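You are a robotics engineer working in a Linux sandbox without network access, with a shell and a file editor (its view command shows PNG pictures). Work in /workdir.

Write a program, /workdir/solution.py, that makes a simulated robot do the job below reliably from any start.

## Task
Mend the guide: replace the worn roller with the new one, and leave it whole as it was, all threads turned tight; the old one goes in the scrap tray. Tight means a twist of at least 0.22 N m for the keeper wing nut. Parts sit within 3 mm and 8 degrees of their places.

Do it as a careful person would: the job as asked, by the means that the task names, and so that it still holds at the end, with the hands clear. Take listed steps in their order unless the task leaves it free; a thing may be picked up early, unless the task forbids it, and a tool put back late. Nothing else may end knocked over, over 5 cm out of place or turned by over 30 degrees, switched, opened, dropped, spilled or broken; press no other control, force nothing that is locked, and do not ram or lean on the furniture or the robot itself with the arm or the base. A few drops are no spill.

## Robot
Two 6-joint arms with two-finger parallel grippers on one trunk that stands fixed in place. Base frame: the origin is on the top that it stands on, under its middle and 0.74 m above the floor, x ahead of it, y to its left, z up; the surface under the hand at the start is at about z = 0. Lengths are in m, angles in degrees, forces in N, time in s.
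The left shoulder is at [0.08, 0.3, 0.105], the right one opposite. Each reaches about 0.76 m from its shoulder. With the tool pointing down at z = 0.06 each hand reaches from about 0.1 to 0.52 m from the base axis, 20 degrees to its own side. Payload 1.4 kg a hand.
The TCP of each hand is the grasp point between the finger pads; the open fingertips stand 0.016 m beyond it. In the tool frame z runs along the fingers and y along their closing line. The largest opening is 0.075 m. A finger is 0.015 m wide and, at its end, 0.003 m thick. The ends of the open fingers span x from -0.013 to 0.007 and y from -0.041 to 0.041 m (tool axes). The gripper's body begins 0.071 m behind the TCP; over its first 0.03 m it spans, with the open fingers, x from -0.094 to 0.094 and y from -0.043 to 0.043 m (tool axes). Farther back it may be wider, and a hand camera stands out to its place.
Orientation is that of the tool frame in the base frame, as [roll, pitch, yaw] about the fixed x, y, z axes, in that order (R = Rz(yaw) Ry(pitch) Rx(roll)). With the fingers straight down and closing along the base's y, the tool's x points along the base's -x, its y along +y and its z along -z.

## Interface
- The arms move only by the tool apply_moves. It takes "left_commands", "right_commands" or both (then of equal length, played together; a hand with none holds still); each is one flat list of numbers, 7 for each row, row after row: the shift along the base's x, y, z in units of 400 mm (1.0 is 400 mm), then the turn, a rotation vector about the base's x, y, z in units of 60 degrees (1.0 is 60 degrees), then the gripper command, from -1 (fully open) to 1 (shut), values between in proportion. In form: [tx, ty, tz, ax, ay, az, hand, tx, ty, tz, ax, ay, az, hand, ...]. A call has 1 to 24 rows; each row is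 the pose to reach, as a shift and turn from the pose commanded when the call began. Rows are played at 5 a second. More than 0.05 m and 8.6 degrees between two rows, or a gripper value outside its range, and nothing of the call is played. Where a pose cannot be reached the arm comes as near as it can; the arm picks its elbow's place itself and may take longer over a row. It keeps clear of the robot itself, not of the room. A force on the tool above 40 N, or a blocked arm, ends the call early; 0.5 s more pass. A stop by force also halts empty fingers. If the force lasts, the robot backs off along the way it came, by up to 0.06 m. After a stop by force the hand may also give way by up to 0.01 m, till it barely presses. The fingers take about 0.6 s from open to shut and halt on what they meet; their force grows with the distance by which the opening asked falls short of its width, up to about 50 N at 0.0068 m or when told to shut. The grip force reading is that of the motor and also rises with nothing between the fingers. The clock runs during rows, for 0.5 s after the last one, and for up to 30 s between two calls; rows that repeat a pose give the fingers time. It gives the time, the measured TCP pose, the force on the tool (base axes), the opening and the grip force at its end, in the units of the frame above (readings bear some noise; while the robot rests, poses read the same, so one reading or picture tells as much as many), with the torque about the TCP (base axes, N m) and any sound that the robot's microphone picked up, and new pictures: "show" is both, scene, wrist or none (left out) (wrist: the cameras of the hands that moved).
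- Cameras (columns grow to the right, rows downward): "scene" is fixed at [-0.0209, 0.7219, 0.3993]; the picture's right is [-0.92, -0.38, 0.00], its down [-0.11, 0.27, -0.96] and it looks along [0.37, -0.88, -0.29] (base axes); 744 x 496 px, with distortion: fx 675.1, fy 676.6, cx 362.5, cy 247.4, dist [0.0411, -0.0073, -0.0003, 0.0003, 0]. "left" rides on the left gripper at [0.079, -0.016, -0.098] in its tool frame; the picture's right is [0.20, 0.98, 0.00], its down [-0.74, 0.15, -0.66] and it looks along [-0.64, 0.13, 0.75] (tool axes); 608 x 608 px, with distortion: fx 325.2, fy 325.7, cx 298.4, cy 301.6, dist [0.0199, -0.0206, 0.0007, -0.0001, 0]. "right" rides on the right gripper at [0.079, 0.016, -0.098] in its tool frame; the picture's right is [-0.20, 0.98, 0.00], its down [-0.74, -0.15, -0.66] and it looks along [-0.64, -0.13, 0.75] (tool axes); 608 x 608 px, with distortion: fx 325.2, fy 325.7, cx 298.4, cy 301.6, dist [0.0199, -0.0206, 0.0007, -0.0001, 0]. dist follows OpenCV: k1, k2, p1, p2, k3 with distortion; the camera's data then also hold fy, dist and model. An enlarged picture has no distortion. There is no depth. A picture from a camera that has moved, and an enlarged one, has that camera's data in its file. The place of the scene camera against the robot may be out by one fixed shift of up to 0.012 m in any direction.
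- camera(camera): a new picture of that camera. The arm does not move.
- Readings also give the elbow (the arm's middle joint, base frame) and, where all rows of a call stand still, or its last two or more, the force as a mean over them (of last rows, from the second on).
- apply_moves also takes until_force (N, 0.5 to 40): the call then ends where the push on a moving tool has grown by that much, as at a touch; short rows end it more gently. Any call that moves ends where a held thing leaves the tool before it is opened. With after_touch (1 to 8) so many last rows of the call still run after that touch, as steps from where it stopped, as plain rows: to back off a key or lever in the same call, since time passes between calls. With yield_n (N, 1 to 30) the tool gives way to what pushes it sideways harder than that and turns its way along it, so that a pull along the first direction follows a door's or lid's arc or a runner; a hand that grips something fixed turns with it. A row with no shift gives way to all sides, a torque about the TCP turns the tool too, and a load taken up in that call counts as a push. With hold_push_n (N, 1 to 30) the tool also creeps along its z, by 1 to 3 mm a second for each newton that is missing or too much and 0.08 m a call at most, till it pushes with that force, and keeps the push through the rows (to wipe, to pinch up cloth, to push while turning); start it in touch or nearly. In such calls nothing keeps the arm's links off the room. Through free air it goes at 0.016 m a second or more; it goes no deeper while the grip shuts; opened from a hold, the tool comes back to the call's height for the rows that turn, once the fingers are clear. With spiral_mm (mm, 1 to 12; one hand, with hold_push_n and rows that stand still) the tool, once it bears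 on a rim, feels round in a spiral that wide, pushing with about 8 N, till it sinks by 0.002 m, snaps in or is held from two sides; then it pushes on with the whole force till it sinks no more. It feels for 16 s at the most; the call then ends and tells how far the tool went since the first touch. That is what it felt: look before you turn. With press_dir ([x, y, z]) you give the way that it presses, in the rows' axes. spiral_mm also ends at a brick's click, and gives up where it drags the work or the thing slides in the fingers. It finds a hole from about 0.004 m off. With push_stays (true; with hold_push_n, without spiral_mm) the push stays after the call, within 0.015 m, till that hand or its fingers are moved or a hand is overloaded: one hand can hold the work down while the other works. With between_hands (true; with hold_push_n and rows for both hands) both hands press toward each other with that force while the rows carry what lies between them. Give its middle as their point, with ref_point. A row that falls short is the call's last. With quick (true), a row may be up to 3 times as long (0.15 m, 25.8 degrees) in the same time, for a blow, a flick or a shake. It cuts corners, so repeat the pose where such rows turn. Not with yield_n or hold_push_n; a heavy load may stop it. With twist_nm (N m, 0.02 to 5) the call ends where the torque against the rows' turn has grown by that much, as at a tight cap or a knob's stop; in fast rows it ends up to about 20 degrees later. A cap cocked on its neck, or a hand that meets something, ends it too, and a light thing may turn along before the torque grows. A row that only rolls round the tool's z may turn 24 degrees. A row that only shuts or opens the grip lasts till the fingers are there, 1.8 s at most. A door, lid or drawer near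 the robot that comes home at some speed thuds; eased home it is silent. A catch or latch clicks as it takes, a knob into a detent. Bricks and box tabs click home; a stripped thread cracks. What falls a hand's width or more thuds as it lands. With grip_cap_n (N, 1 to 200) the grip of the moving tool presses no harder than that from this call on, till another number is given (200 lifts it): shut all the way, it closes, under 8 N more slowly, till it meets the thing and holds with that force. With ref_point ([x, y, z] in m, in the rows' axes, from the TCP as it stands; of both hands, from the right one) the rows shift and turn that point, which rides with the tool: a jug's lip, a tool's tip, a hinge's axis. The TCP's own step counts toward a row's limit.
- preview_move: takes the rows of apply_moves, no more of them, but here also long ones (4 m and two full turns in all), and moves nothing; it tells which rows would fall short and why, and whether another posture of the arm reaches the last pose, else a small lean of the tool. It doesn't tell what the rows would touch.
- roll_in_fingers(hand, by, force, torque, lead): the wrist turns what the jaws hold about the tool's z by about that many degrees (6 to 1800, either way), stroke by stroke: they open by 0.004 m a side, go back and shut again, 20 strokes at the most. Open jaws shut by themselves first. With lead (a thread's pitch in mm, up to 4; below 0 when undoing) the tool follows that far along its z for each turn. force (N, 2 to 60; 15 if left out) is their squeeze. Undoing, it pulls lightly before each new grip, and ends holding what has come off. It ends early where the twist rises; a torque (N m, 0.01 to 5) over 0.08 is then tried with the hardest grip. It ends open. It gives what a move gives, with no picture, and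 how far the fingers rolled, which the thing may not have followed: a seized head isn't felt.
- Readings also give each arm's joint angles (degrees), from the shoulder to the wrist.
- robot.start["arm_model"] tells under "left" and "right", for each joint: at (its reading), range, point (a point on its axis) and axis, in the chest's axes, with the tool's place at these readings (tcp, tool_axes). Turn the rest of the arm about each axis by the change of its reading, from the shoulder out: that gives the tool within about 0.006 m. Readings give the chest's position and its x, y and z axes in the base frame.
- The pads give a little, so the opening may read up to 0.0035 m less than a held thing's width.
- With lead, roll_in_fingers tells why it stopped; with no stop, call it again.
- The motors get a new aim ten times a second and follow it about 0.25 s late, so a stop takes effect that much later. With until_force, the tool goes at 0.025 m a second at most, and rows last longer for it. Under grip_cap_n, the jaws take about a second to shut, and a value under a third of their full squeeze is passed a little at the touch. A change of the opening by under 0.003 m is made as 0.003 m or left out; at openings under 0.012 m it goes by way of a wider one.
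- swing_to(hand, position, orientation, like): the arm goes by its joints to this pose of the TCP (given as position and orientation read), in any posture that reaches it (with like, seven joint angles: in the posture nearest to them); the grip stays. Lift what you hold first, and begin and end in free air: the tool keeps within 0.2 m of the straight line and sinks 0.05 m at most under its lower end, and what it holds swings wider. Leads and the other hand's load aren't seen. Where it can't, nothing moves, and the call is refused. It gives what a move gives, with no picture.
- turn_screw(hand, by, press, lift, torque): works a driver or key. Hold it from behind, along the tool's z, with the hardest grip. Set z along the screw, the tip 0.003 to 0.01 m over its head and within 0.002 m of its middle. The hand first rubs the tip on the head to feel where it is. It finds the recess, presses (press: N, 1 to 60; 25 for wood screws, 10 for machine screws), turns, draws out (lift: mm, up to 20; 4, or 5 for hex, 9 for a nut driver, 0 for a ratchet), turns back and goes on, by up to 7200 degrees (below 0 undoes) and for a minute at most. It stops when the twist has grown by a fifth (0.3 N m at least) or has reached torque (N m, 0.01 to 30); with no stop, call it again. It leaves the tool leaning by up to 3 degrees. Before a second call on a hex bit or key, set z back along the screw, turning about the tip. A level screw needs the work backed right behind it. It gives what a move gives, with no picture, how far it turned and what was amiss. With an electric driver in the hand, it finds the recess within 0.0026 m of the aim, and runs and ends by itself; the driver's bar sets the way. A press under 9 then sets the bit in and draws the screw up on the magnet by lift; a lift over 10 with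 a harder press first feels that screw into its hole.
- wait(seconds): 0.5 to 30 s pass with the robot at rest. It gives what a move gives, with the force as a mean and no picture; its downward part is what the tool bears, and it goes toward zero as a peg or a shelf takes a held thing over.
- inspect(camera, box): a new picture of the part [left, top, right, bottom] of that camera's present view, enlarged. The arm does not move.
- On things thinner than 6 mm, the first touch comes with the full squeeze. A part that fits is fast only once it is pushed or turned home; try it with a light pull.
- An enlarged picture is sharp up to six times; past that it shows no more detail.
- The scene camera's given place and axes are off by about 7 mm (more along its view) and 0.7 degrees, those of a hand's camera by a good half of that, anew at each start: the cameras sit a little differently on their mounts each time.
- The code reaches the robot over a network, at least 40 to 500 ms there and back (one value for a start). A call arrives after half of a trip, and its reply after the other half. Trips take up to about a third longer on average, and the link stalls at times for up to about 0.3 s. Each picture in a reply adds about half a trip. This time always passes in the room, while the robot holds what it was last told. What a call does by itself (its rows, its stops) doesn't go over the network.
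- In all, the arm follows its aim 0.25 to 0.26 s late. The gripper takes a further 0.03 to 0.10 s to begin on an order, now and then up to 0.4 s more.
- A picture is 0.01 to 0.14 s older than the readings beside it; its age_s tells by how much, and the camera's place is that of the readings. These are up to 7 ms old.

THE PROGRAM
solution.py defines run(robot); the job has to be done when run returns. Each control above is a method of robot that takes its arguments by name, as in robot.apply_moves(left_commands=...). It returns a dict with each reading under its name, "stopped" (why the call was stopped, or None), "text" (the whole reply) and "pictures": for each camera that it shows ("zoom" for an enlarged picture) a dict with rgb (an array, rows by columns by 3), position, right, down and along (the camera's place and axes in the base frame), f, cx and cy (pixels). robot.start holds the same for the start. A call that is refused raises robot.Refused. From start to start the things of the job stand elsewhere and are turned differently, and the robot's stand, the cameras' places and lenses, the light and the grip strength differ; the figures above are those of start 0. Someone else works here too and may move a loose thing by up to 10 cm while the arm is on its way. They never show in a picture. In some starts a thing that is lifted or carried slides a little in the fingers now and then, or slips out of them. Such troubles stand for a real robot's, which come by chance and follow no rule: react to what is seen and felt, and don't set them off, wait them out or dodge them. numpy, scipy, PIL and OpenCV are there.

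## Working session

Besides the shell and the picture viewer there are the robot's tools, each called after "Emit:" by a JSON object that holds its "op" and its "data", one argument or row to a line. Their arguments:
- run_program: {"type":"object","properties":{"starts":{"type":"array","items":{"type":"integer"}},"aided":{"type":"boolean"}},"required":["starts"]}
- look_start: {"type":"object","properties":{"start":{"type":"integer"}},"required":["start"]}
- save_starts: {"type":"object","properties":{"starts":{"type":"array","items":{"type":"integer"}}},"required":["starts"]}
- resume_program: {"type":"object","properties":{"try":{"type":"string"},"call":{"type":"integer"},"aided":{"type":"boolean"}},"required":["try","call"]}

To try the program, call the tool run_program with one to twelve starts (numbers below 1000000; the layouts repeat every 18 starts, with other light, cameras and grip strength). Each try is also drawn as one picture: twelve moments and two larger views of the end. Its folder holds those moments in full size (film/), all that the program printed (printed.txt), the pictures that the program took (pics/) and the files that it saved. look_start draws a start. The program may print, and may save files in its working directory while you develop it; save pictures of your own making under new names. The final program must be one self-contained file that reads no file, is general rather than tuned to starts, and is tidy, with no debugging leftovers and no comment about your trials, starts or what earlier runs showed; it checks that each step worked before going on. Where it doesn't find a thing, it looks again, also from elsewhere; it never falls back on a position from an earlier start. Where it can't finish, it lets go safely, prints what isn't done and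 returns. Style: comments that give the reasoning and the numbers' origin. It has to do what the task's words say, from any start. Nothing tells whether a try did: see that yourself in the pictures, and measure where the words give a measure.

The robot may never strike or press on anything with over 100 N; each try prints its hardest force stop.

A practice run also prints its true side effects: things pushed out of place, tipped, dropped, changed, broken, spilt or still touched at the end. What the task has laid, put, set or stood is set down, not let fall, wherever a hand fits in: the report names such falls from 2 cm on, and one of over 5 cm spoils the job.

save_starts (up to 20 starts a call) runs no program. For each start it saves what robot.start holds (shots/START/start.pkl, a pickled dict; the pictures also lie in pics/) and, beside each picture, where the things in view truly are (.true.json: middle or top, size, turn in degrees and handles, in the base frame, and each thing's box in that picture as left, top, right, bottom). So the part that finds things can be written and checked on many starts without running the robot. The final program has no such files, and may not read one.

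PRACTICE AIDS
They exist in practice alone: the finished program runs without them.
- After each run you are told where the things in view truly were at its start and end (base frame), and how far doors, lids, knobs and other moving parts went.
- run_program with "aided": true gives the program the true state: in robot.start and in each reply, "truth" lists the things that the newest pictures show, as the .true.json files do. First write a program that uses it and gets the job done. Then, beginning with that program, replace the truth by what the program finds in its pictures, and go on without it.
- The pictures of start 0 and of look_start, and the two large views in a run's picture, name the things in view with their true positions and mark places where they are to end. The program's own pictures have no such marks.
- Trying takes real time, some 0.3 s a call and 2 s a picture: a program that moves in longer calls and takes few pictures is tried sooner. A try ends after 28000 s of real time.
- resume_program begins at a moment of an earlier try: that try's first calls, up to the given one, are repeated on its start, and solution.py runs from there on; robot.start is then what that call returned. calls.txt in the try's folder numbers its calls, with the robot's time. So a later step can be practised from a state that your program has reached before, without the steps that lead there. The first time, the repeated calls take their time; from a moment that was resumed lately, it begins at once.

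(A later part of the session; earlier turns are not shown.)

```bash
cd /workdir; sed -n 1,400p src/60_job.py
```

```text
# --------------------------------------------------------------------- job

LEAN = 22 * DEG  # Leaning outward, the hand reaches over the guide wherever it stands.
PITCH = 1.25 * MM  # The studs are M8.
SHOULDER = 84 * MM  # Below it a post is thicker than its stud.
SEAT = 100 * MM  # A tight nut's underside.
THREAD_TOP = 107.7 * MM  # Above it a nut is free, and only slides on the stud's plain end.
TIGHT = 0.55  # N m as read: twice the 0.22 asked for, and 0.11 for the wrist's own friction.
STROKE = 92 * DEG  # To either side; the wings look the same after half a turn.
PINCH = 15.8 * MM  # 2.2 mm less than a nut's hub: some 15 N, which lets it rock between the pads.
ASKEW = 16 * DEG  # So far the wings may stand askew between the pads without touching them.


class Part:
    """width is what the fingers span, and hold the height of their ends over its underside.

    The hand leans along the part's x axis. A part that is not round looks the same after half
    a turn, and all but the nuts are the same upside down.
    """

    def __init__(self, name, body, width=0, hold=0, weight=0, home=None):
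        self.name, self.body, self.weight, self.home = name, body, weight, home
        self.width, self.hold = width * MM, hold * MM
        self.points = np.concatenate([carry(T, solid.edges[::5, 0]) for solid, T in body])
        self.height, self.radius = self.points[:, 2].max(), np.hypot(*self.points[:, :2].T).max()
        self.is_round = any(body is other for other in (ROLLER, WASHER, COLLAR))
        self.sides = ROUND_SIDES if self.is_round else NUT_SIDES if body is NUT else PLATE_SIDES * (body is PLATE)
        self.pose, self.mounted, self.lost = home, home is not None, home is None
        self.in_hand, self.spanned, self.missed_at = None, 0, []

    @property
    def position(self):
        return self.pose[:3, 3]

    def middle(self):
        return carry(self.pose, UP * self.height / 2)

    def heights(self, place=None):
        return carry(self.pose if place is None else place, self.points)[:, 2]

    def shape(self):
        return placed(self.pose, self.body)

    def held_across(self):
        """Taken standing, its axis is within 30 degrees of the fingers'; taken lying, 42 or more."""
        return self.in_hand[2, 2] > -np.cos(36 * DEG)

    def surroundings(self, margin):
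        points = carry(self.pose, self.points)
        return np.concatenate([points + way * margin for way in np.r_[np.eye(3), -np.eye(3)]])

    def face(self, way):
        """Of the poses that look alike, take the one whose x axis is nearest to way."""
        x, y, _ = way @ self.pose[:3, :3]
        self.pose = self.pose @ at(yaw=np.arctan2(y, x) if self.is_round else np.pi * (x < 0))

    def flip(self, way):
        """Of the poses that look alike, take one whose z axis is nearest to way."""
        if self.body is not NUT and way @ self.pose[:3, 2] < 0:
            self.pose = self.pose @ pose(UP * self.height, rot([np.pi, 0, 0]))

    def rests(self, step):
        """For each way in which it may stand, lean or lie on a point, its poses with the rim step apart."""
        for down in [-UP, *self.sides]:
            T = pose(rotation=Rotation.align_vectors([-UP], [down])[0].as_matrix())
            T = shifted(T, -np.r_[carry(T, UP * self.height / 2)[:2], self.heights(T).min()])
            whole = 2 * np.pi if tilt(T) else 0 if self.is_round else np.pi
            yield [at(yaw=yaw) @ T for yaw in spread(0, whole, 2 * step / self.radius)]


def clearances(points, obstacles):
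    return np.min([solid.clearance(carry(inverse(T), points)) for solid, T in obstacles], 0)


def room(points, obstacles, floor=-np.inf):
    """How far points stay from the obstacles and above the floor."""
    return min(points[:, 2].min() - floor, clearances(points, obstacles).min())


def surfaces(plan, solids):
    """The points on the solids' free tops that lie over points of the plan."""
    found = []
    for solid, T in solids:
        points = np.c_[plan, np.full(len(plan), carry(T, solid.corners)[:, 2].max())]
        found.append(points[clearances(points - MM * UP, [(solid, T)]) < 0])
    found = np.concatenate(found)
    return found[clearances(found + 3 * MM * UP, solids) > 0]


class Job:
    def __init__(self, robot):
        self.left, self.right = Hand(robot, "left"), Hand(robot, "right")
        self.active = self.left
        sides = (44, -44)
        across = -np.pi / 2
        self.nuts = [Part("wing nut", NUT, 18, 4.5, 0.2, at(0, y, 100, across)) for y in sides]
        self.collars = [Part("collar", COLLAR, 22, 3, 0.1, at(0, y, 92)) for y in sides]
        self.plate = Part("keeper plate", PLATE, 28, 3, 0.5, at(0, 0, 84, across))
        self.washers = [Part("washer", WASHER, 28, 3, 0.2, at(0, y, z)) for z in (74, 22) for y in sides]
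        self.rollers = [Part("roller", ROLLER, 46, 25, 0.5, at(0, y, 30)) for y in sides]
        self.new = Part("new roller", ROLLER, 46, 25, 0.5)
        self.tray = Part("scrap tray", TRAY)
        self.worn, self.washer, self.shades = self.rollers[0], self.washers[0], None
        self.parts = [*self.nuts, *self.collars, self.plate, *self.washers, *self.rollers, self.new, self.tray]

    def steps(self):
        above = [*self.collars, self.plate, self.washer]
        return [("find the guide", self.survey),
                *[("unscrew a wing nut", partial(self.unscrew, nut)) for nut in self.nuts],
                *[(f"take off the {part.name}", partial(self.lay_aside, part)) for part in above],
                ("put the worn roller in the scrap tray", self.scrap),
                *[(f"put on the {part.name}", partial(self.put_on, part)) for part in [self.new, *above[::-1]]],
                *[("screw on and tighten a wing nut", partial(self.fasten, nut)) for nut in self.nuts[::-1]],
                ("look into the scrap tray again", self.review),
                ("leave the worn roller in the scrap tray", self.scrap),
                ("draw the hands back", self.withdraw)]

    # ---- what stands where

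    def guide(self, *without):
        return BRACKET + [piece for part in self.parts if part.mounted and part not in without
                          for piece in part.shape()]

    def obstacles(self, *without):
        return BRACKET + [piece for part in self.parts if not part.lost and part not in without
                          for piece in part.shape()]

    def lookout(self, hand, target, turn=0.0):
        """Go to where the camera has a wide view of the bench round target.

        What stands beside the board is not known, so the arm swings outward by 12 degrees at
        most, and the wrist turns the rest of the way.
        """
        yaw, distance = hand.bearing(target), hand.distance(target)
        swing = yaw - hand.outward * max(0, hand.outward * wrap(yaw - heading(hand.calibration.base)) - 12 * DEG)
        tip = hand.foot() + np.clip(distance - 0.1, 0.22, 0.38) * yawed(swing)[:2, 0]
        lean = np.interp(distance, [0.2, 0.36], [0, 20 * DEG])
        self.travel(hand, pointing(np.r_[tip, 0.165], yaw + turn, lean), 6 * MM, OPEN)

    def overlook(self, hand, target, turn=0.0):
        """A wide view of the bench round target, with the guide in it as a landmark."""
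        self.lookout(hand, target, turn)
        view = hand.view()
        hand.locate([view], self.guide())
        return view

    def wake(self, hand):
        """Raise a hand from its start. Shaken free of friction it stands at its aim, which is then known."""
        hand.shake([hand.rest()] * 16, 4.5, 1, before=line(hand.tool(), hand.rest()))
        hand.resume()
        for turn in (0, 0.5, -0.5):
            if turn:
                hand.settle(hand.rest(), before=line(hand.tool(), turned(hand.rest(), UP * turn, hand.rest()[:3, 3])))
            if hand.find_fingers(hand.view()):
                hand.awake = True
                return
        raise Trouble("the camera does not show the fingers")

    def use(self, hand):
        """Only one hand is over the work at a time."""
        if hand is not self.active:
            self.withdraw()
            self.active = hand
        if not hand.awake:
            self.wake(hand)
            if hand is self.right:
                for y in (-0.04, 0.04):
                    self.overlook(hand, np.array([-0.05, y]))
        return hand

    def survey(self):
        hand = self.use(self.left)
        guide = self.guide()
        places = [at(x, y, 0, yaw * DEG) for x in range(240, 500, 10) for y in range(-150, 400, 10)
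                  for yaw in range(0, 180, 10)]
        for target in ([0.37, 0.1], [0.37, 0.3], [0.35, -0.1]):
            self.lookout(hand, carry(hand.calibration.base, [*target, 0]))
            view = hand.view()
            found = scan(view, hand.camera(), guide, hand.calibration.base @ places, 3)
            fits = [hand.fit([view], guide, T @ at(yaw=yaw), [8 * MM] * 3 + [0.04, 0.04, 0.08])
                    for T in found for yaw in (0, np.pi)]
            best = max(fits, key=lambda fit: fit.score)
            if best.score > 0.55:
                break
        else:
            raise Trouble("the guide is not to be seen")
        base = inverse(pose([*best.place[:2, 3], 0], yawed(heading(best.place)))) @ hand.calibration.base
        self.left.calibration.base, self.right.calibration.base = base, base
        hand.locate([view], guide)

        shades = []
        for turn in (-0.5, 0.6, 0):
            self.travel(hand, pointing(np.array([-0.03, 0.02, 0.15]), hand.bearing(np.zeros(2)) + turn, LEAN))
            view = hand.view()
            if hand.locate([view], guide):
                shades.append([self.shade(hand, view, roller) for roller in self.rollers])
        if not shades:
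            raise Trouble("the guide is not where it was seen")
        shades = np.mean(shades, 0)
        if shades.argmin() == 1:
            for part in self.rollers + self.washers:
                part.pose = part.home = at(yaw=np.pi) @ part.home
        self.worn.name, self.new.home, self.shades = "worn roller", self.worn.home, np.sort(shades)

    def shade(self, hand, view, roller):
        """How white a roller's wall is where it faces the camera; wear stains it dark brown.

        A shadow darkens it too, so its blue is weighted by the square of blue over red.
        """
        x, y, _ = carry(inverse(roller.pose), hand.camera()[:3, 3])
        points = [[0.9 * roller.radius * np.cos(a), 0.9 * roller.radius * np.sin(a), z]
                  for a in np.arctan2(y, x) + np.linspace(-0.7, 0.7, 7) for z in spread(0, roller.height, 6 * MM)]
        pixels = view.pixels(carry(inverse(hand.camera()) @ roller.pose, points))
        return np.median(np.log(view.sample(view.rgb, pixels[None]) + 1.0) @ [-2, 0, 3])

    def measure(self, hand, part, view, doubt):
        """Fit a part near where it is believed to be; doubt is in millimetres and degrees."""
        fit = hand.fit([view], part.body, part.pose, np.array(doubt) * np.repeat([MM, DEG], 3), self.obstacles(part))
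        if fit.merit > FOUND:
            part.pose = fit.place
        return fit.merit > FOUND

    def check(self, hand, part):
        """Look closely at a part, and at the guide too when the part is on it."""
        view = hand.view(part.surroundings(12 * MM))
        if part.mounted:
            hand.locate([hand.view(), view], self.guide(part), part.shape())
            return self.measure(hand, part, view, [1.5, 1.5, 2, 2, 2, 3])
        slope = 3 if tilt(part.pose) < 5 * DEG else 10
        return self.measure(hand, part, view, [4, 4, 3, slope, slope, 8])

    def over_post(self, part):
        return part.home is not None and np.linalg.norm(part.position[:2] - part.home[:2, 3]) < 8 * MM

    def sits(self, part):
        """Whether a part is in its place, to within what the camera can tell."""
        top = THREAD_TOP if part.body is NUT else part.home[2, 3]
        return self.over_post(part) and part.position[2] < top + 2 * MM and tilt(part.pose) < 5 * DEG

    def search(self, part):
        """Look over the bench for a part, from near where it last was outward."""
        self.empty_hand()
        part.lost, part.mounted = True, False
        last = np.array([-0.1, -0.2]) if part.pose is None else part.position[:2]
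        targets = sorted((np.array([x, y]) for x in (-0.2, 0.03) for y in np.linspace(-0.36, 0.36, 5)),
                         key=lambda target: np.linalg.norm(target - last))
        for target in [last, *targets]:
            hand = self.use(min((self.left, self.right), key=lambda hand: hand.distance(target)
                                - 0.1 * (hand is self.active)))
            guess = self.spot(hand, part, target)
            if guess and self.confirm(hand, guess):
                part.pose, part.lost = guess.pose, False
                part.mounted = part is not self.tray and self.sits(part)
                return
        raise Trouble(f"the {part.name} is nowhere to be seen")

    def spot(self, hand, part, target):
        """Look for a part in the whole picture, then closely at the likeliest places; gives a copy of it there."""
        view, obstacles = self.overlook(hand, target), self.obstacles(part)
        step = max(part.radius / 5, 4 * MM)
        steps = np.arange(-0.24, 0.24, step)
        points = surfaces(target + list(itertools.product(steps, steps)), GROUND + obstacles)
        back = inverse(hand.camera())
        points = points[unhidden(carry(back, points + UP * part.height / 2), hand.shape() + placed(back, obstacles), 0)]
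        spots, rests = np.array([pose(point) for point in points]).reshape(-1, 1, 4, 4), list(part.rests(step))
        found = [T for poses in rests
                 for T in scan(view, hand.camera(), part.body, (spots @ poses).reshape(-1, 4, 4), 4)]
        if part.home is not None:
            on_post = [raised(part.home, z - part.home[2, 3]) @ T for T in rests[0]
                       for z in np.arange(part.home[2, 3], STUD_TOP + MM, 2 * MM)]
            found += scan(view, hand.camera(), part.body, on_post, 1)
        doubt = [1.5 * step, 1.5 * step, 4 * MM] + [(2 if part is self.tray else 10) * DEG] * 2 + [12 * DEG]
        fits = [hand.fit([view], part.body, T, doubt, obstacles) for T in found]

        def merit(fit):
            """What another look has belied counts less."""
            misses = sum(np.linalg.norm(fit.place[:3, 3] - point) < 15 * MM for point in part.missed_at)
            return fit.merit - 0.06 * misses

        for fit in sorted(fits, key=merit, reverse=True)[:4]:
            guess = copy(part)
            guess.pose = fit.place
            guess.flip(UP)
            fits_in = room(carry(guess.pose, part.points), obstacles) > -4 * MM
            if merit(fit) > FOUND and fits_in and not self.other_roller(hand, view, guess) and self.check(hand, guess):
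                return guess
        return None

    def other_roller(self, hand, view, part):
        """Whether what was taken for one roller has clearly the other's shade."""
        if part.body is not ROLLER:
            return False
        whiteness = np.interp(self.shade(hand, view, part), self.shades, [0, 1])
        return whiteness > 0.75 if part.name == self.worn.name else whiteness < 0.25

    def confirm(self, hand, guess):
        """What only looks like a part in one picture does not from another side."""
        for turn in (-0.5, 0.5):
            self.overlook(hand, guess.position, turn * hand.outward)
            if self.check(hand, guess):
                return True
        guess.missed_at.append(guess.position)
        return False

    # ---- moving about

    def travel(self, hand, T, within=2.5 * MM, gap=None):
        """To a pose, over whatever lies between; friction may let the tool sink by a centimetre."""
        start, obstacles, points = hand.tool(hand.goal), self.obstacles(hand.load), hand.extent()
        for height in np.arange(0, 0.2, 0.015):
            ends = [raised(P, max(0, height - P[2, 3])) for P in (start, T)]
            if all(room(carry(P, points), obstacles, BOARD) > 14 * MM for P in [ends[0], *line(*ends, 15 * MM)]):
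                break
        way = [P for a, b in zip([start, *ends], [*ends, T]) if abs(twist(a, b)).max() > 0.001 for P in line(a, b)]
        hand.settle(T, within, before=way, gap=gap)

    def withdraw(self):
        self.travel(self.active, self.active.rest(), 10 * MM)

    # ---- picking up

    def grips(self, hand, part):
        """Poses of the tool round a part with the width they span, the best first."""
        ahead = hand.bearing(part.position)
        if tilt(part.pose) < 40 * DEG:
            if part.mounted and part.body is COLLAR:
                ahead += wrap(-ahead, np.pi)  # Closing along the plate, the fingers cannot sink beside it.
            part.face(yawed(ahead)[:, 0])
            turns = [0, 15, -15, 30, -30, 50, -50, 70, -70, 90, -90] if part.is_round else [0, 180]
            for lean, turn in itertools.product((LEAN, 12 * DEG, 30 * DEG, 0, -12 * DEG), turns):
                yield part.pose @ pointing(UP * part.hold, turn * DEG, lean), part.width
        else:
            # What lies on its side is taken leaning as far as may be from its top toward its foot.
            foot = np.arctan2(-part.pose[1, 2], -part.pose[0, 2])
            width = np.ptp(carry(part.pose, part.points) @ yawed(foot)[:, 1])
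            for lean, way, end in itertools.product(np.arange(48, -25, -6) * DEG, (1, -1), (0, np.pi)):
                yaw = foot + end + np.pi * (way < 0)
                if width < 50 * MM and abs(wrap(yaw - ahead)) < 105 * DEG and (part.is_round or not end):
                    yield pointing(part.middle() - 5 * MM * UP, yaw, way * lean), width

    def grip_for(self, hand, part):
        """The first grip in reach with which the gripper touches nothing else, and its opening."""
        obstacles, floor = self.obstacles(part), part.heights().min() - 2 * MM
        rise = max(part.height, (STUD_TOP - floor) * self.over_post(part)) + 15 * MM
        for spare in (22 * MM, 10 * MM) if part.body is ROLLER else (14 * MM, 8 * MM):
            for T, width in self.grips(hand, part):
                if room(carry(raised(T, 2.5 * MM), hull(width + spare)), obstacles, floor) > 2 * MM \
                        and hand.reaches(T) and hand.reaches(raised(T, rise)):
                    return T, width, width + spare
        return None

    def take(self, hand, part):
        """Get a part into a hand, upright, wherever it is and however it lies."""
        other = self.left if hand is self.right else self.right
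        for _ in range(10):
            holder = self.active
            if holder.load is not part:
                self.empty_hand()
                if part.lost:
                    self.search(part)
                self.pick(hand if self.grip_for(hand, part) else other, part)
            elif part.held_across():
                self.turn_up(holder)
            elif holder is not hand:
                self.put_down(holder, (hand.foot() + other.foot()) / 2 + [0.2, 0], hand)
            else:
                return
        raise Trouble(f"the {part.name} cannot be got hold of")

    def pick(self, hand, part):
        """Look at a part from just above it, and pick it up if it is still there."""
        grip = self.grip_for(self.use(hand), part)
        if not grip:
            part.lost = True
            raise Trouble(f"there is no way to take hold of the {part.name}")
        top = max(part.heights().max(), STUD_TOP * self.over_post(part))
        self.travel(hand, raised(grip[0], top + 12 * MM - carry(grip[0], TIP)[2]), gap=grip[2])
        if not self.check(hand, part):
            part.lost = True
            part.missed_at.append(part.position)
            return
        again = self.grip_for(hand, part)
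        if not again or abs(twist(grip[0], again[0]) / np.repeat([8 * MM, 20 * DEG], 3)).max() > 1:
            return
        T, width, gap = again
        hand.slide(T, 6 * MM, gap=gap if abs(gap - hand.gap) > 3 * MM else None)
        for _ in range(2):
            if np.linalg.norm(hand.miss(T) * [0.7, 0.7, 1]) > 1.5 * MM:
                hand.shake([T] * 12, 3.3, 1)
        hand.play(gap=0)
        if not width - 4.5 * MM < hand.gap < width + 2.5 * MM:
            raise Trouble(f"the fingers missed the {part.name}")
        self.lift(hand, part)

    def lift(self, hand, part):
        """Take over a part that the fingers have just gripped, and so centred, and draw it off its post."""
        tool = hand.tool()
        part.flip(-tool[:3, 2])
```

```bash
cd /workdir; sed -n 400,770p src/60_job.py
```

```text
        part.flip(-tool[:3, 2])
        part.face(-tool[:3, 0])
        part.in_hand, part.spanned = inverse(tool) @ part.pose, hand.gap
        part.in_hand[1, 3] -= carry(part.in_hand, UP * part.hold)[1]
        hand.load, part.mounted = part, False
        if self.over_post(part):
            T = raised(tool, STUD_TOP + 10 * MM - part.position[2])
            hand.slide(T)
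            if hand.miss(T)[2] < -6 * MM:
                hand.shake([T] * 12, 3.5, 2)
            if hand.miss(T)[2] < -6 * MM:
                hand.slide(tool)
                hand.load, part.lost = None, True
                raise Trouble(f"the {part.name} sticks on its post")

    # ---- setting down

    def free_spots(self, part, hands, near, margin=35 * MM):
        """Places on the board which these hands reach and where they have room, from near a point outward."""
        obstacles = self.obstacles(part)
        spots = [np.array([x, y, BOARD]) for x in np.arange(-0.135, 0.06, 0.015) for y in np.arange(-0.36, 0.37, 0.015)]
        spots = [p for p in spots if all(0.23 < hand.distance(p) < 0.52 for hand in hands)]
        for p in sorted(spots, key=lambda p: np.linalg.norm(p[:2] - near) + 2 * max(
                0, max(hand.distance(p) for hand in hands) - 0.34)):
            place = pose(p, yawed(hands[0].bearing(p)))
            points = carry(place, part.points)
            tools = {hand: pointing(p + UP * part.hold, hand.bearing(p), LEAN) for hand in hands}
            if points[:, 0].min() > -0.165 and room(points, obstacles) > margin and all(
                    room(carry(T, hull(OPEN)), obstacles) > 15 * MM and hand.reaches(T) for hand, T in tools.items()):
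                yield place

    def put_down(self, hand, near, *others):
        """Set a hand's load down near a point, where the other hands reach it too."""
        for place in self.free_spots(hand.load, [hand, *others], near):
            return self.set_down(hand, place)
        raise Trouble(f"there is no free place for the {hand.load.name}")

    def check_load(self, hand, view=None):
        """See how a part sits in the fingers, where it may have slid."""
        part = hand.load
        hand.follow()
        view = view or hand.view(part.surroundings(10 * MM))
        if not self.measure(hand, part, view, [2.5, 2.5, 2.5, 4, 4, 3]):
            self.measure(hand, part, view, [5, 5, 5, 12, 12, 5])
        part.face(-hand.tool()[:3, 0])
        part.in_hand = inverse(hand.tool()) @ part.pose

    def set_down(self, hand, place):
        """Lower what a hand holds till it rests at a place, let go and rise."""
        part = hand.load
        self.travel(hand, raised(place, 16 * MM) @ inverse(part.in_hand), 4 * MM)
        self.check_load(hand)
        hand.slide(raised(place, -6 * MM) @ inverse(part.in_hand))
        part.pose = pose([*(hand.tool() @ part.in_hand)[:2, 3], place[2, 3]], place[:3, :3])
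        if tilt(place) < 40 * DEG:
            part.pose = pose([*part.position[:2], part.heights().min()], yawed(heading(place)))
        self.let_go(hand, part.heights().max() + 12 * MM - carry(hand.tool(), TIP)[2])
        part.lost = not self.check(hand, part)

    def let_go(self, hand, rise, gap=None):
        """Ease the push, open the fingers and rise."""
        hand.load = None
        hand.play([hand.q])
        hand.slide(raised(hand.tool(), rise), 7 * MM, gap=gap or hand.gap + 14 * MM)

    def turn_up(self, hand):
        """Stand up a part that was taken on its side, by leaning the hand the other way.

        Within 30 degrees of upright it rights itself. Failing that, it is laid down across the
        arm with its top away from the guide, so that the hand can lean far when it takes it again.
        """
        def rank(place):
            if tilt(place) < 30 * DEG:
                return round(tilt(place), 3)
            return round(2 + abs(tilt(place) - np.pi / 2) + 0.3 * (place[:2, 2] @ place[:2, 3] < 0), 3)

        part, obstacles, places = hand.load, self.obstacles(hand.load), []
        own_side = np.array([-0.06, 0.25 * hand.outward])
        spots = itertools.islice(self.free_spots(part, [hand], own_side, 50 * MM), 0, 100, 20)
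        for spot, turn, lean in itertools.product(spots, (70, -70, 90, -90, 50, -50), range(-45, 51, 5)):
            point = spot[:3, 3]
            place = pose(point, (pointing(point, hand.bearing(point) + turn * DEG, lean * DEG) @ part.in_hand)[:3, :3])
            places.append(raised(place, BOARD - part.heights(place).min()))
        for place in sorted(places, key=rank):
            T = place @ inverse(part.in_hand)
            if room(carry(T, hull(hand.gap + 14 * MM)), obstacles, BOARD - 5 * MM) > 4 * MM \
                    and hand.reaches(T) and hand.reaches(raised(T, 50 * MM)):
                return self.set_down(hand, place)
        raise Trouble(f"there is no room to stand the {part.name} up")

    def empty_hand(self):
        hand = self.active
        if hand.load and hand.load.held_across():
            self.turn_up(hand)
        elif hand.load:
            self.put_down(hand, hand.tool()[:2, 3])

    def lay_aside(self, part):
        hand = self.left
        for _ in range(3):
            if part.lost:
                self.search(part)
            # A part that has fallen clear of the guide may lie there till it is needed.
            if hand.load is not part and room(carry(part.pose, part.points), self.guide(part)) > 20 * MM:
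                return
            self.take(hand, part)
            self.put_down(hand, np.array([-0.02, 0.2]))
        raise Trouble(f"the {part.name} does not stay where it is put")

    def scrap(self):
        """The tray stands on the right arm's side, so the left arm passes the worn roller over."""
        worn, tray, hand = self.worn, self.tray, self.right
        for _ in range(5):
            for part in (tray, self.new, worn):
                if part.lost:
                    self.search(part)
            x, y, z = abs(carry(inverse(tray.pose), worn.middle()))
            if hand.load is None and x < 65 * MM and y < 35 * MM and z < 36 * MM:
                return
            self.take(hand, worn)
            stance = yawed(hand.bearing(tray.position))
            above = pose(tray.position + UP * (tray.height + 20 * MM), stance)
            self.travel(hand, above @ inverse(worn.in_hand), 5 * MM)
            tray.lost = not self.check(hand, tray)
            if not tray.lost:
                self.set_down(hand, pose([*tray.position[:2], BOARD + 4 * MM], stance))
                tray.lost = not self.check(hand, tray)
        raise Trouble("the worn roller does not stay in the scrap tray")

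    def review(self):
        """Someone else works here too, and may have moved the tray or the roller in it."""
        hand = self.use(self.right)
        self.overlook(hand, self.tray.position)
        for part in (self.tray, self.worn):
            part.lost = not self.check(hand, part)

    # ---- onto the posts

    def thread_on(self, hand, place):
        """Lower what a hand holds over its stud or studs, down to place."""
        part = hand.load
        ledges = [z for z in (STUD_TOP, SHOULDER) if z > place[2, 3] + 2 * MM]

        def tool_at(z):
            return raised(place, z - place[2, 3]) @ inverse(part.in_hand)

        self.travel(hand, tool_at(STUD_TOP + 9 * MM))
        for _ in range(6):
            hand.follow()
            near = part.surroundings(5 * MM)
            views = [hand.view(), hand.view(np.r_[near, near - 25 * MM * UP])]
            hand.locate(views, self.guide(), part.shape())
            self.check_load(hand, views[-1])
            hand.settle(tool_at(STUD_TOP + 4 * MM), 1.2 * MM)
            if all(self.pass_ledge(hand, tool_at(ledge), tool_at(ledge - 5 * MM)) for ledge in ledges):
                T = tool_at(place[2, 3])
                hand.slide(raised(T, -3 * MM))
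                if hand.miss(T)[2] < 2.5 * MM:
                    part.pose, part.mounted = place, True
                    return
            hand.slide(tool_at(STUD_TOP + 9 * MM))
            hand.settle(tool_at(STUD_TOP + 9 * MM))
        raise Trouble(f"the {part.name} does not go on")

    def pass_ledge(self, hand, on, below):
        """Sink past a ledge. If the part comes to rest on it, feel round in a widening spiral."""
        hand.slide(below, 3 * MM)
        if hand.miss(on)[2] > -2.5 * MM:
            spiral = [shifted(below, yawed(0.8 * k)[:, 0] * k * 0.17 * MM) for k in range(20)]
            hand.shake(spiral + [below] * 3, 2.3, 2.0)
        return hand.miss(on)[2] < -2.5 * MM

    def put_on(self, part):
        hand = self.left
        if part.lost:
            self.search(part)
        if not part.mounted:
            self.take(hand, part)
            ahead = hand.bearing(part.home[:3, 3])
            part.pose = part.home
            part.face(yawed(ahead + wrap(-ahead, np.pi) * (part.body is COLLAR))[:, 0])
            self.thread_on(hand, part.pose)
            self.let_go(hand, STUD_TOP + 10 * MM - part.home[2, 3] - part.hold)
            if not (self.check(hand, part) and self.sits(part)):
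                part.lost, part.mounted = True, False
                raise Trouble(f"the {part.name} does not sit in its place")
        part.pose = part.home

    # ---- the nuts

    def wrench(self, nut, yaw, slant):
        """The tool round a nut's hub, with the wings along yaw.

        Leaning by 12 degrees in its own frame, the tool has the wrist right over the stud, so
        that a stroke moves the three light joints alone. slant tips the whole stroke outward.
        """
        hub = np.r_[nut.home[:2, 3], nut.position[2] + 8 * MM]
        return turned(pointing(hub + UP * (nut.hold - 8 * MM), yaw, 12 * DEG),
                      -slant * yawed(self.left.bearing(hub))[:, 1], hub)

    def slant_for(self, nut):
        """The least slant with which both ends of a half turn are in reach."""
        ahead = self.left.bearing(nut.home[:3, 3])
        for slant in np.arange(0, 13) * DEG:
            if all(self.left.reaches(raised(self.wrench(nut, ahead + end, slant), THREAD_TOP - nut.position[2]))
                   for end in (-np.pi / 2, np.pi / 2)):
                return slant
        raise Trouble("a wing nut is out of reach")

    def sweep(self, nut, first, last, slant):
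        count = 1 + int(abs(last - first) / (21 * DEG))
        return [self.wrench(nut, yaw, slant) for yaw in np.linspace(first, last, count + 1)[1:]]

    def see_nut(self, nut, doubt):
        """Measure a nut's height and turn on its stud."""
        hand = self.left
        views = [hand.view(), hand.view(nut.surroundings(6 * MM))]
        hand.locate(views, self.guide(nut), nut.shape())
        for turn in (0, 60, -60):
            fit = hand.fit(views[1:], NUT, nut.pose @ at(yaw=turn * DEG), [0.7 * MM, 0.7 * MM, doubt, 0.03, 0.03, 0.3],
                           self.obstacles(nut))
            if fit.score > 0.58:
                nut.pose = pose([*nut.home[:2, 3], fit.place[2, 3]], yawed(heading(fit.place)))
                return
        nut.lost, nut.mounted = True, False
        raise Trouble("a wing nut is not on its stud")

    def approach(self, nut, slant):
        """Bring the wide open fingers down on either side of a nut."""
        hand = self.use(self.left)
        ahead = hand.bearing(nut.position)
        self.travel(hand, raised(self.wrench(nut, ahead, slant + 8 * DEG), 26 * MM), gap=62 * MM)
        self.see_nut(nut, 2 * MM)
        hand.slide(self.wrench(nut, ahead, slant), 6 * MM)

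    def ready(self, nut, way, slant, stroke=STROKE):
        """Turn the open fingers back against way as far as the wings allow, and look at the nut."""
        hand = self.left
        ahead = hand.bearing(nut.position)
        for look in (True, False):
            back = (way * (heading(nut.pose) - ahead) + stroke + ASKEW) % np.pi - stroke - ASKEW
            yaw = ahead + way * max(back, -stroke)
            now, T = facing(hand.tool(hand.goal), ahead), self.wrench(nut, yaw, slant)
            if look or abs(yaw - now) > 10 * DEG or np.linalg.norm(hand.miss(T)) > 2.5 * MM:
                hand.settle(T, 2.5 * MM, self.sweep(nut, now, yaw, slant), 62 * MM if look else None)
            if look:
                self.see_nut(nut, 1 * MM)
        return yaw

    def turn(self, nut, first, last, slant, gap=PINCH, **options):
        """Grip a nut's hub and turn it; tells whether nothing stopped the turn."""
        hand = self.left
        done = hand.play(hand.joints(self.sweep(nut, first, last, slant)), gap, **options)
        reached = facing(hand.tool(), last)
        if abs(hand.gap - nut.width) < 2.5 * MM:
            height = np.clip(nut.position[2] + PITCH * (reached - first) / (2 * np.pi), SEAT, THREAD_TOP)
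            nut.pose = pose([*nut.home[:2, 3], height], yawed(reached))
        return done

    def tighten(self, nut, last, slant):
        """Turn on in short steps with the hardest grip; tells whether the twist, read at rest, got to TIGHT."""
        hand = self.left
        first = facing(hand.tool(hand.goal), hand.bearing(nut.position))
        yaws = np.linspace(first, last, 2 + int(abs(last - first) / (8 * DEG)))
        for start, end in zip(yaws, yaws[1:]):
            self.turn(nut, start, end, slant, 0)
            if hand.gap < nut.width - 4 * MM:
                raise Trouble("the fingers slid off a wing nut")
            if hand.moment[2] > TIGHT:
                return True
        return False

    def comes_off(self, nut, pinched):
        """Pull lightly on a nut that was pinched at this pose of the tool."""
        hand = self.left
        T = hand.tool(hand.goal)
        hand.shake([raised(T, max(hand.miss(T)[2], 0) + 7 * MM)] * 8)
        rise = hand.miss(pinched)[2]
        if rise > 3.5 * MM and hand.gap > nut.width - 1.5 * MM:
            nut.pose = raised(nut.pose, rise)
            return True
        hand.shake([T] * 4)
        return False

    def unscrew(self, nut):
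        hand = self.left
        if nut.lost:
            self.search(nut)
        if nut.mounted:
            slant, ahead = self.slant_for(nut), hand.bearing(nut.position)
            self.approach(nut, slant)
            for _ in range(26):
                yaw = self.ready(nut, 1, slant)
                pinched = hand.tool()
                self.turn(nut, yaw, ahead + STROKE, slant)
                # Near the thread's end the fingers open only on a nut that a pull shows to be held.
                if nut.position[2] > THREAD_TOP - 0.8 * MM and self.comes_off(nut, pinched):
                    break
            else:
                raise Trouble("a wing nut does not come off")
            hand.play([hand.q], 0)
            self.lift(hand, nut)
        self.lay_aside(nut)

    def fasten(self, nut):
        hand = self.left
        ahead = hand.bearing(nut.home[:3, 3])
        if nut.lost:
            self.search(nut)
        if not nut.mounted:
            self.take(hand, nut)
            self.thread_on(hand, pose([*nut.home[:2, 3], THREAD_TOP], yawed(ahead)))
            self.let_go(hand, nut.height)
        slant = self.slant_for(nut)
        self.approach(nut, slant)
        for _ in range(32):
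            # Under a tight twist the hub slips till the wings bear on the pads, which takes a longer stroke.
            stroke = STROKE + 10 * DEG * (nut.position[2] < SEAT + 0.6 * MM)
            yaw = self.ready(nut, -1, slant, stroke)
            # A stroke takes the nut down by 0.6 mm, and its height is known to about 0.5 mm.
            runs = nut.position[2] > SEAT + 1.1 * MM and self.turn(nut, yaw, ahead - stroke, slant, twist_nm=0.3)
            if not runs and self.tighten(nut, ahead - stroke, slant):
                break
        else:
            raise Trouble("a wing nut does not get tight")
        self.let_go(hand, nut.height + 5 * MM, 40 * MM)
        self.see_nut(nut, 1 * MM)
        if nut.position[2] > SEAT + 1.5 * MM:
            raise Trouble("a wing nut binds above its seat")

    # ---- when a step fails

    def recover(self):
        """Open empty fingers, and rise clear of whatever they are near."""
        hand = self.active
        if hand.awake and not hand.load:
            hand.play([hand.q], min(hand.gap + 14 * MM, OPEN))
            hand.slide(raised(hand.tool(), max(0, 0.15 - hand.tool()[2, 3])), 8 * MM)

    def attempt(self, step):
        for tries in range(6):
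            try:
                if tries:
                    self.recover()
                step()
                return True
            except Trouble as trouble:
                print(f"Noticed that {trouble}.")
        return False

    def give_up(self):
        self.attempt(self.empty_hand)
        self.attempt(self.withdraw)


def run(robot):
    job = Job(robot)
    steps = job.steps()
    while steps and job.attempt(steps[0][1]):
        steps.pop(0)
    if steps:
        job.give_up()
        print("Not done:", "; ".join(name for name, _ in steps))
```

```bash
cd /workdir; cat dev/build.sh; cat dev/harness.py; cat dev/replay.py; cat dev/summ.py; cat dev/mock.py; cat /tmp/ed.py
```

```text
#!/bin/bash
# build.sh [experiment.py]: src + hooks + experiment -> solution.py
cd /workdir
if [ -z "$1" ]; then cat src/*.py > solution.py; else cat src/*.py dev/hooks.py "$@" > solution.py; fi
python3 -m py_compile solution.py

import os, sys, traceback
STARTNO = int(os.getcwd().split('start')[-1].split('_')[0]) if 'start' in os.getcwd() else -1
DEPTH = [0]
NAMES = {id(NUT): 'keeper wing nut', id(COLLAR): 'spacer collar', id(PLATE): 'keeper plate', id(WASHER): 'bronze washer', id(ROLLER): 'roller', id(TRAY): 'scrap tray'}
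def L(*a): log('  ' * DEPTH[0] + ' '.join(map(str, a)))
def mm(v): return '[%s]' % ' '.join('%.1f' % x for x in np.asarray(v) / MM)
def truth_of(body, place):
    R = SPY[0]
    if not R.truth or id(body) not in NAMES or JOB[0].new.home is None: return ''
    t = R.truth['things'] if isinstance(R.truth, dict) else R.truth
    b = [x for x in t if x['name'] == 'guide bracket']
    if b: W = pose([*b[0]['centre'][:2], 0], yawed((b[0]['yaw'] + 90) * DEG)) @ at(-5); ORIGIN[0] = inverse(W)
    c = [x for x in t if NAMES[id(body)] in x['name'] and 'centre' in x]
    if not c or ORIGIN[0] is None: return 'truth -'
    h = {id(NUT): 11, id(ROLLER): 22, id(TRAY): 14}.get(id(body), 4) * MM
    mid = carry(place, UP * h)
    x = min(c, key=lambda x: np.linalg.norm(carry(ORIGIN[0], x['centre']) - mid))
    return 'true mid %s yaw %.0f tilt %.0f err %s' % (mm(carry(ORIGIN[0], x['centre'])), x['yaw'], x['tilt'], mm(mid - carry(ORIGIN[0], x['centre'])))
SPY, JOB, ORIGIN = [None], [None], [None]
def wrapped(cls, name, before=None, after=None):
    f = getattr(cls, name)
    def g(s, *a, **k):
        if before: before(s, *a, **k)
        DEPTH[0] += bool(before)
        try: r = f(s, *a, **k)
        finally: DEPTH[0] -= bool(before)
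        if after: after(s, r, *a, **k)
        return r
    setattr(cls, name, g)
def brief(x):
    return x.name if hasattr(x, 'name') else ps(x) if getattr(x, 'shape', 0) == (4, 4) else mm(x) if isinstance(x, np.ndarray) else '%.3g' % x if isinstance(x, float) else str(x)[:20]
for n_ in 'survey search take pick empty_hand_ lift set_down let_go thread_on pass_ledge approach comes_off recover wake withdraw spot turn_up tighten confirm give_up'.split():
    if hasattr(Job, n_):
        wrapped(Job, n_, lambda s, *a, n_=n_, **k: L(n_.upper(), '#%d t%.0f' % (SPY[0].n, SPY[0].moved['clock']), *map(brief, a)),
                (lambda s, r, *a, n_=n_, **k: L('->', bool(r))) if n_ in ('pass_ledge', 'comes_off', 'spot', 'confirm', 'tighten') else None)
def fit_done(s, fit, views, body, place, doubt, others=(), pivot=None):
    name = NAMES.get(id(body), 'guide').split()[-1]; p = pose(pivot) if pivot is not None else place
    L('fit', name, '#%d %.2f v%.1f' % (SPY[0].n, fit.score, fit.seen), 'moved', tw(twist(p, fit.place @ inverse(place) @ p)), *([ps(fit.place), truth_of(body, fit.place)] if name != 'guide' else []))
    FITS[0] += 1
    overlay('o%03d_%s_%d' % (SPY[0].n, name, FITS[0]), views[-1], [placed(fit.pose, body)], fit.others)
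    RECORD.append(dict(n=SPY[0].n, name=name, camera=s.camera(), in_camera=s.in_camera, gap=s.gap, guess=place, place=fit.place, score=fit.score, doubt=doubt, hand=s.name,
                       parts=[(p.pose, p.mounted, p.lost) for p in JOB[0].parts], truth=SPY[0].truth, seen=fit.seen))
FITS, RECORD = [0], []
wrapped(Hand, 'fit', None, fit_done)
def moved(tag):
    def after(s, r, T, *a, **k):
        T = T[-1] if isinstance(T, list) else T
        d = twist(T, s.tool()); d[:3] = s.miss(T)
        L(tag, 'tip', mm(carry(s.tool(), TIP)), 'miss', tw(d), SPY[0].feel(s.name), *(['sag', np.round(s.sag / DEG, 1)] if tag == 'settle' else []))
    return after
_shake = Hand.shake
def shake(s, poses, *a, **k):
    r = _shake(s, poses, *a, **k); caller = sys._getframe(1).f_code.co_name
    moved(caller)(s, r, poses); return r
Hand.shake = shake
_play = Hand.play
def play(s, path=(), gap=None, **o):
    r = _play(s, path, gap, **o); caller = sys._getframe(1).f_code.co_name
    if caller != 'shake':
        d = twist(s.tool(s.goal), s.tool()); L(caller, 'rows', len(path), 'yaw %.1f' % (facing(s.tool(), 0) / DEG), 'lag', tw(d), SPY[0].feel(s.name), o or '')
    return r
Hand.play = play
wrapped(Hand, 'find_fingers', None, lambda s, r, v: L('fingers', r, tw(twist(np.eye(4), s.mount @ s.in_camera))))
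HAND_KEYS = 'q grip sag awake gap goal aim in_camera'.split()
def checkpoint(job, k):
    st = dict(k=k, n=SPY[0].n, start={a: b for a, b in FIRST[0].items()}, shades=job.shades, active=job.active.name, origin=ORIGIN[0],
              parts=[{a: b for a, b in p.__dict__.items() if a not in ('body', 'points', 'width', 'hold', 'weight', 'height', 'radius')} for p in job.parts])
    for h in (job.left, job.right):
        st[h.name] = dict({a: getattr(h, a) for a in HAND_KEYS}, load=job.parts.index(h.load) if h.load else None, cal={a: b for a, b in h.calibration.__dict__.items() if a != 'arm'})
    dump('ck%02d' % k, st); dump('record', RECORD)
FIRST = [None]
def begin(robot):
    R = SPY[0] = Spy(robot); k = 0
    if robot.start['clock'] > 0:
        here = robot.start
        import glob
        st = [pickle.load(open(f, 'rb')) for f in open('/workdir/dev/resume.txt').read().split()]
        st = min(st, key=lambda st: abs(Arm(st['start'], 'left').forward(st['left']['q'])[0][:3, 3] - here['left_position']).max() if 'left_position' in here else 0)
        R.start = FIRST[0] = st['start']; R.n = st['n']; k = st['k']; ORIGIN[0] = st['origin']
        job = JOB[0] = Job(R); job.active = getattr(job, st['active']); job.shades = st['shades']
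        for p, d in zip(job.parts, st['parts']): p.__dict__.update(d)
        for h in (job.left, job.right):
            d = st[h.name]; h.__dict__.update({a: d[a] for a in HAND_KEYS}); h.calibration.__dict__.update(d['cal']); h.load = None if d['load'] is None else job.parts[d['load']]
    else:
        FIRST[0] = robot.start; job = JOB[0] = Job(R)
    return job, k
_print = print
def print(*a, **k):
    _print(*a, **k)
    if 'file' not in k: log('PRINT', *a)
def play_steps(job, steps, k=0):
    for k, (name, step) in list(enumerate(steps))[k:]:
        DEPTH[0] = 0; log('=== %d %s #%d t%.0f real %.0f' % (k, name, SPY[0].n, SPY[0].moved['clock'], time.time() - T0))
        if not job.attempt(step):
            print('Not done', k, name)
            if hasattr(job, 'give_up'): job.give_up()
            return False
        if 'clock' not in SPY[0].last: job.active.play([job.active.goal])
        checkpoint(job, k + 1)
    log('=== end #%d t%.0f real %.0f' % (SPY[0].n, SPY[0].moved['clock'], time.time() - T0)); return True
T0 = time.time()
def run(robot):
    job, k = begin(robot)
    try: play_steps(job, plan(job) if 'plan' in globals() else job.steps(), k)
    except Exception: log(traceback.format_exc()); raise
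    finally: dump('record', RECORD)
exec(open('/workdir/dev/tools.py').read())
import json, os
from PIL import Image
class Run:
    def __init__(s, name):
        s.dir = '/workdir/runs/' + name
        calls = [l.split() for l in open(s.dir + '/calls.txt')]
        ns = [int(c[0]) for c in calls if c[-1] in ('camera', 'inspect')]
        files = [f for f in sorted(glob.glob(s.dir + '/pics/*.png'), key=lambda f: int(os.path.basename(f).split('_')[0])) if not os.path.basename(f).startswith('000')]
        s.files = dict(zip(ns, files)); s.rec = pickle.load(open(s.dir + '/record.pkl', 'rb'))
    def view(s, n):
        f = s.files[n]; d = json.load(open(f[:-3] + 'json')); d['rgb'] = np.array(Image.open(f).convert('RGB')); return View(d)
def handshape(r): return placed(r['in_camera'], fingers(r['gap']) + [(PALM, np.eye(4))])
def true_things(r):
    t = r['truth']['things'] if isinstance(r['truth'], dict) else r['truth']
    return [x for x in t if 'centre' in x]
# summ.py RUN : one block per start
import sys,glob,re
for d in sorted(glob.glob('/workdir/runs/%s_start*'%sys.argv[1]),key=lambda d:int(d.split('start')[-1])):
    if len(sys.argv)>2 and d.split('start')[-1] not in sys.argv[2:]: continue
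    out=[]; 
    for l in open(d+'/log.txt'):
        if l.startswith('==='):
            m=re.search(r'=== (\w+).* t(\d+)',l); out.append('%s@%s'%m.groups())
        elif l.startswith('PRINT'): out.append('\n   <'+l[6:].strip().replace('Noticed that ','')+'>')
        elif '! call' in l and not re.search(r"None \['hardest", l) and 'twist' not in l and 'torque' not in l: out.append('\n   !'+l.strip()[7:150])
        elif 'Traceback' in l: out.append('TRACEBACK')
        elif re.match(r'\s*(SEARCH|TURN_UP)',l): out.append('('+' '.join(l.split()[:2]+l.split()[3:])+')')
    print(d.split('/')[-1],' '.join(out))
# kinematic mock: python3 dev/mock.py START...
import sys, json, time
exec(open('/workdir/dev/tools.py').read())
class Mock:
    class Refused(Exception): pass
    def __init__(s, n):
        s.start = pickle.load(open(f'/workdir/shots/{n}/start.pkl', 'rb'))
        s.things = {}
        for f in glob.glob(f'/workdir/shots/{n}/pics/*.true.json'):
            for t in json.load(open(f))['things']:
                if 'centre' in t: s.things[t['name'], tuple(t['centre'])] = t
        s.things = list(s.things.values())
        c = s.get('keeper plate')[0]['centre']; s.W = pose([c[0], c[1], 0])
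        s.clock = 0; s.calls = 0; s.pics = 0; s.contact = 0; s.low = (1, ''); s.st = {}
        for h in ('left', 'right'):
            a = Arm(s.start, h); s.st[h] = dict(arm=a, q=a.zero, T=a.forward(a.zero)[0], gap=.075)
    def get(s, n): return [t for t in s.things if t['name'] == n]
    def apply_moves(s, left_commands=None, right_commands=None, quick=False, twist_nm=None, **kw):
        h = 'left' if left_commands else 'right'; rows = np.reshape(left_commands or right_commands, (-1, 7)); S = s.st[h]
        assert len(rows) <= 24 and abs(rows[:, 6]).max() <= 1
        T0 = prev = S['T']; H = getattr(s.job, h); stopped = None
        for r in rows:
            T = twisted(T0, r[:6] * np.repeat([.4, 60 * DEG], 3)); d = twist(prev, T); k = 3 if quick else 1
            assert np.linalg.norm(d[:3]) <= .05 * k and np.linalg.norm(d[3:]) <= 8.6 * DEG * k, d
            prev = T; S['q'] = S['arm'].solve(T, S['q'])
            over = np.maximum(S['q'] - S['arm'].high, S['arm'].low - S['q'])
            if over.max() > 0 or abs(twist(S['arm'].forward(S['q'])[0], T)).max() > 1e-3: print('   LIMIT', h, S['q'] / DEG)
            want = .0375 * (1 - r[6]); tool = H.tool(S['q']); tip = carry(tool, TIP); S['gap'] = want; held = None
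            for p in s.job.parts:
                if p.width and want < p.width and (H.load is p or S.get('held') is p or (H.load is None and not p.lost and np.linalg.norm(carry(p.pose, UP * p.hold) - tip) < .004)): S['gap'] = p.width; held = p
            S['held'] = held
            if held: s.contact += .2
            if r[6] == rows[-1, 6] and H.awake and s.job.new.home is not None:
                near = [p for p in s.job.parts if p.width and not p.lost and np.linalg.norm(carry(p.pose, UP * p.hold)[:2] - tip[:2]) < .012]
                pts = carry(tool, hull(S['gap'])); ob = [o for o in s.job.obstacles(held, *near)]
                if near or held: ob = [o for o in ob if np.linalg.norm(o[1][:2, 3] - tip[:2]) > .012]
                c = room(pts, ob)
                if c < s.low[0]: s.low = (c, 'tip %s' % (tip / MM).round())
        S['T'] = prev; s.clock += .2 * len(rows) + .8; s.calls += 1
        if held: s.contact += .8
        out = dict(text='', stopped=None)
        q = S['q'] - (H.pushing(S['q'], H.load.weight) if H.load else 0)
        if held and held.body is NUT and held.mounted and held.position[2] < THREAD_TOP - 1e-5:
            q = H.joints([raised(H.tool(q), held.position[2] + held.hold - carry(H.tool(q), TIP)[2])], q)[0]
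        T = S['arm'].forward(q)[0]
        out.update({h + '_position': T[:3, 3], h + '_orientation': Rotation.from_matrix(T[:3, :3]).as_euler('xyz', degrees=True), h + '_finger_gap': S['gap'], h + '_moment': [0, 0, 1.0 * bool(held and held.body is NUT and held.position[2] < SEAT + 1e-4)], h + '_joint angles': np.insert(q, 2, 0) / DEG})
        return out
def one(n):
    R = Mock(n); job = R.job = Job(R); B = inverse(R.W)
    def view(self, points=None): R.pics += 1; return 1
    Hand.view = view; Hand.locate = lambda *a: True; Hand.find_fingers = lambda *a: True; Job.measure = lambda *a: True
    def see_nut(s, nut, doubt): R.pics += 2
    Job.see_nut = see_nut
    def survey(s):
        s.use(s.left); s.lookout(s.left, np.array([.37, .1])); s.left.calibration.base = s.right.calibration.base = B
        for turn in (-0.5, 0.6, 0): s.travel(s.left, pointing(np.array([-0.03, 0.02, 0.15]), s.left.bearing(np.zeros(2)) + turn, LEAN))
        s.worn.name, s.new.home, s.shades = 'worn roller', s.worn.home, [3, 5]
    Job.survey = survey
    def spot(s, hand, part, target):
        t = R.get('scrap tray')[0] if part is s.tray else min(R.get('new roller'), key=lambda t: t['centre'][2])
        Rm = yawed(t['yaw'] * DEG) if part is s.tray else rot([0, -t['tilt'] * DEG, 0])
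        s.overlook(hand, target); part = copy(part); part.pose = B @ pose(t['centre'], Rm) @ pose(-UP * part.height / 2); return part
    Job.spot = spot
    line_ = []
    for name, step in job.steps():
        t0 = R.clock; R.low = (1, '')
        step()
        line_.append('%s:%.0fs/%.0f' % (name.split()[0], R.clock - t0, R.low[0] / MM))
    print(n, 'clock %.0f contact %.0f calls %d pics %d' % (R.clock, R.contact, R.calls, R.pics), 'slants', [round(job.slant_for(x) / DEG) for x in job.nuts], ' '.join(line_), flush=True)
for n in sys.argv[1:]:
    try: one(int(n))
    except Trouble as e: print(n, 'TROUBLE', e)
def sub(path, old, new, count=1):
    s=open(path).read()
    assert s.count(old)==count, (path, old, s.count(old))
    open(path,'w').write(s.replace(old,new))
def between(path, a, b, new):
    s=open(path).read(); i=s.index(a); j=s.index(b,i); assert s.count(a)==1,(a,s.count(a))
    open(path,'w').write(s[:i]+new+s[j:])
G,S,V,A,H,J=['/workdir/src/'+f for f in '10_geometry.py 20_shapes.py 30_vision.py 40_arm.py 50_hand.py 60_job.py'.split()]
```

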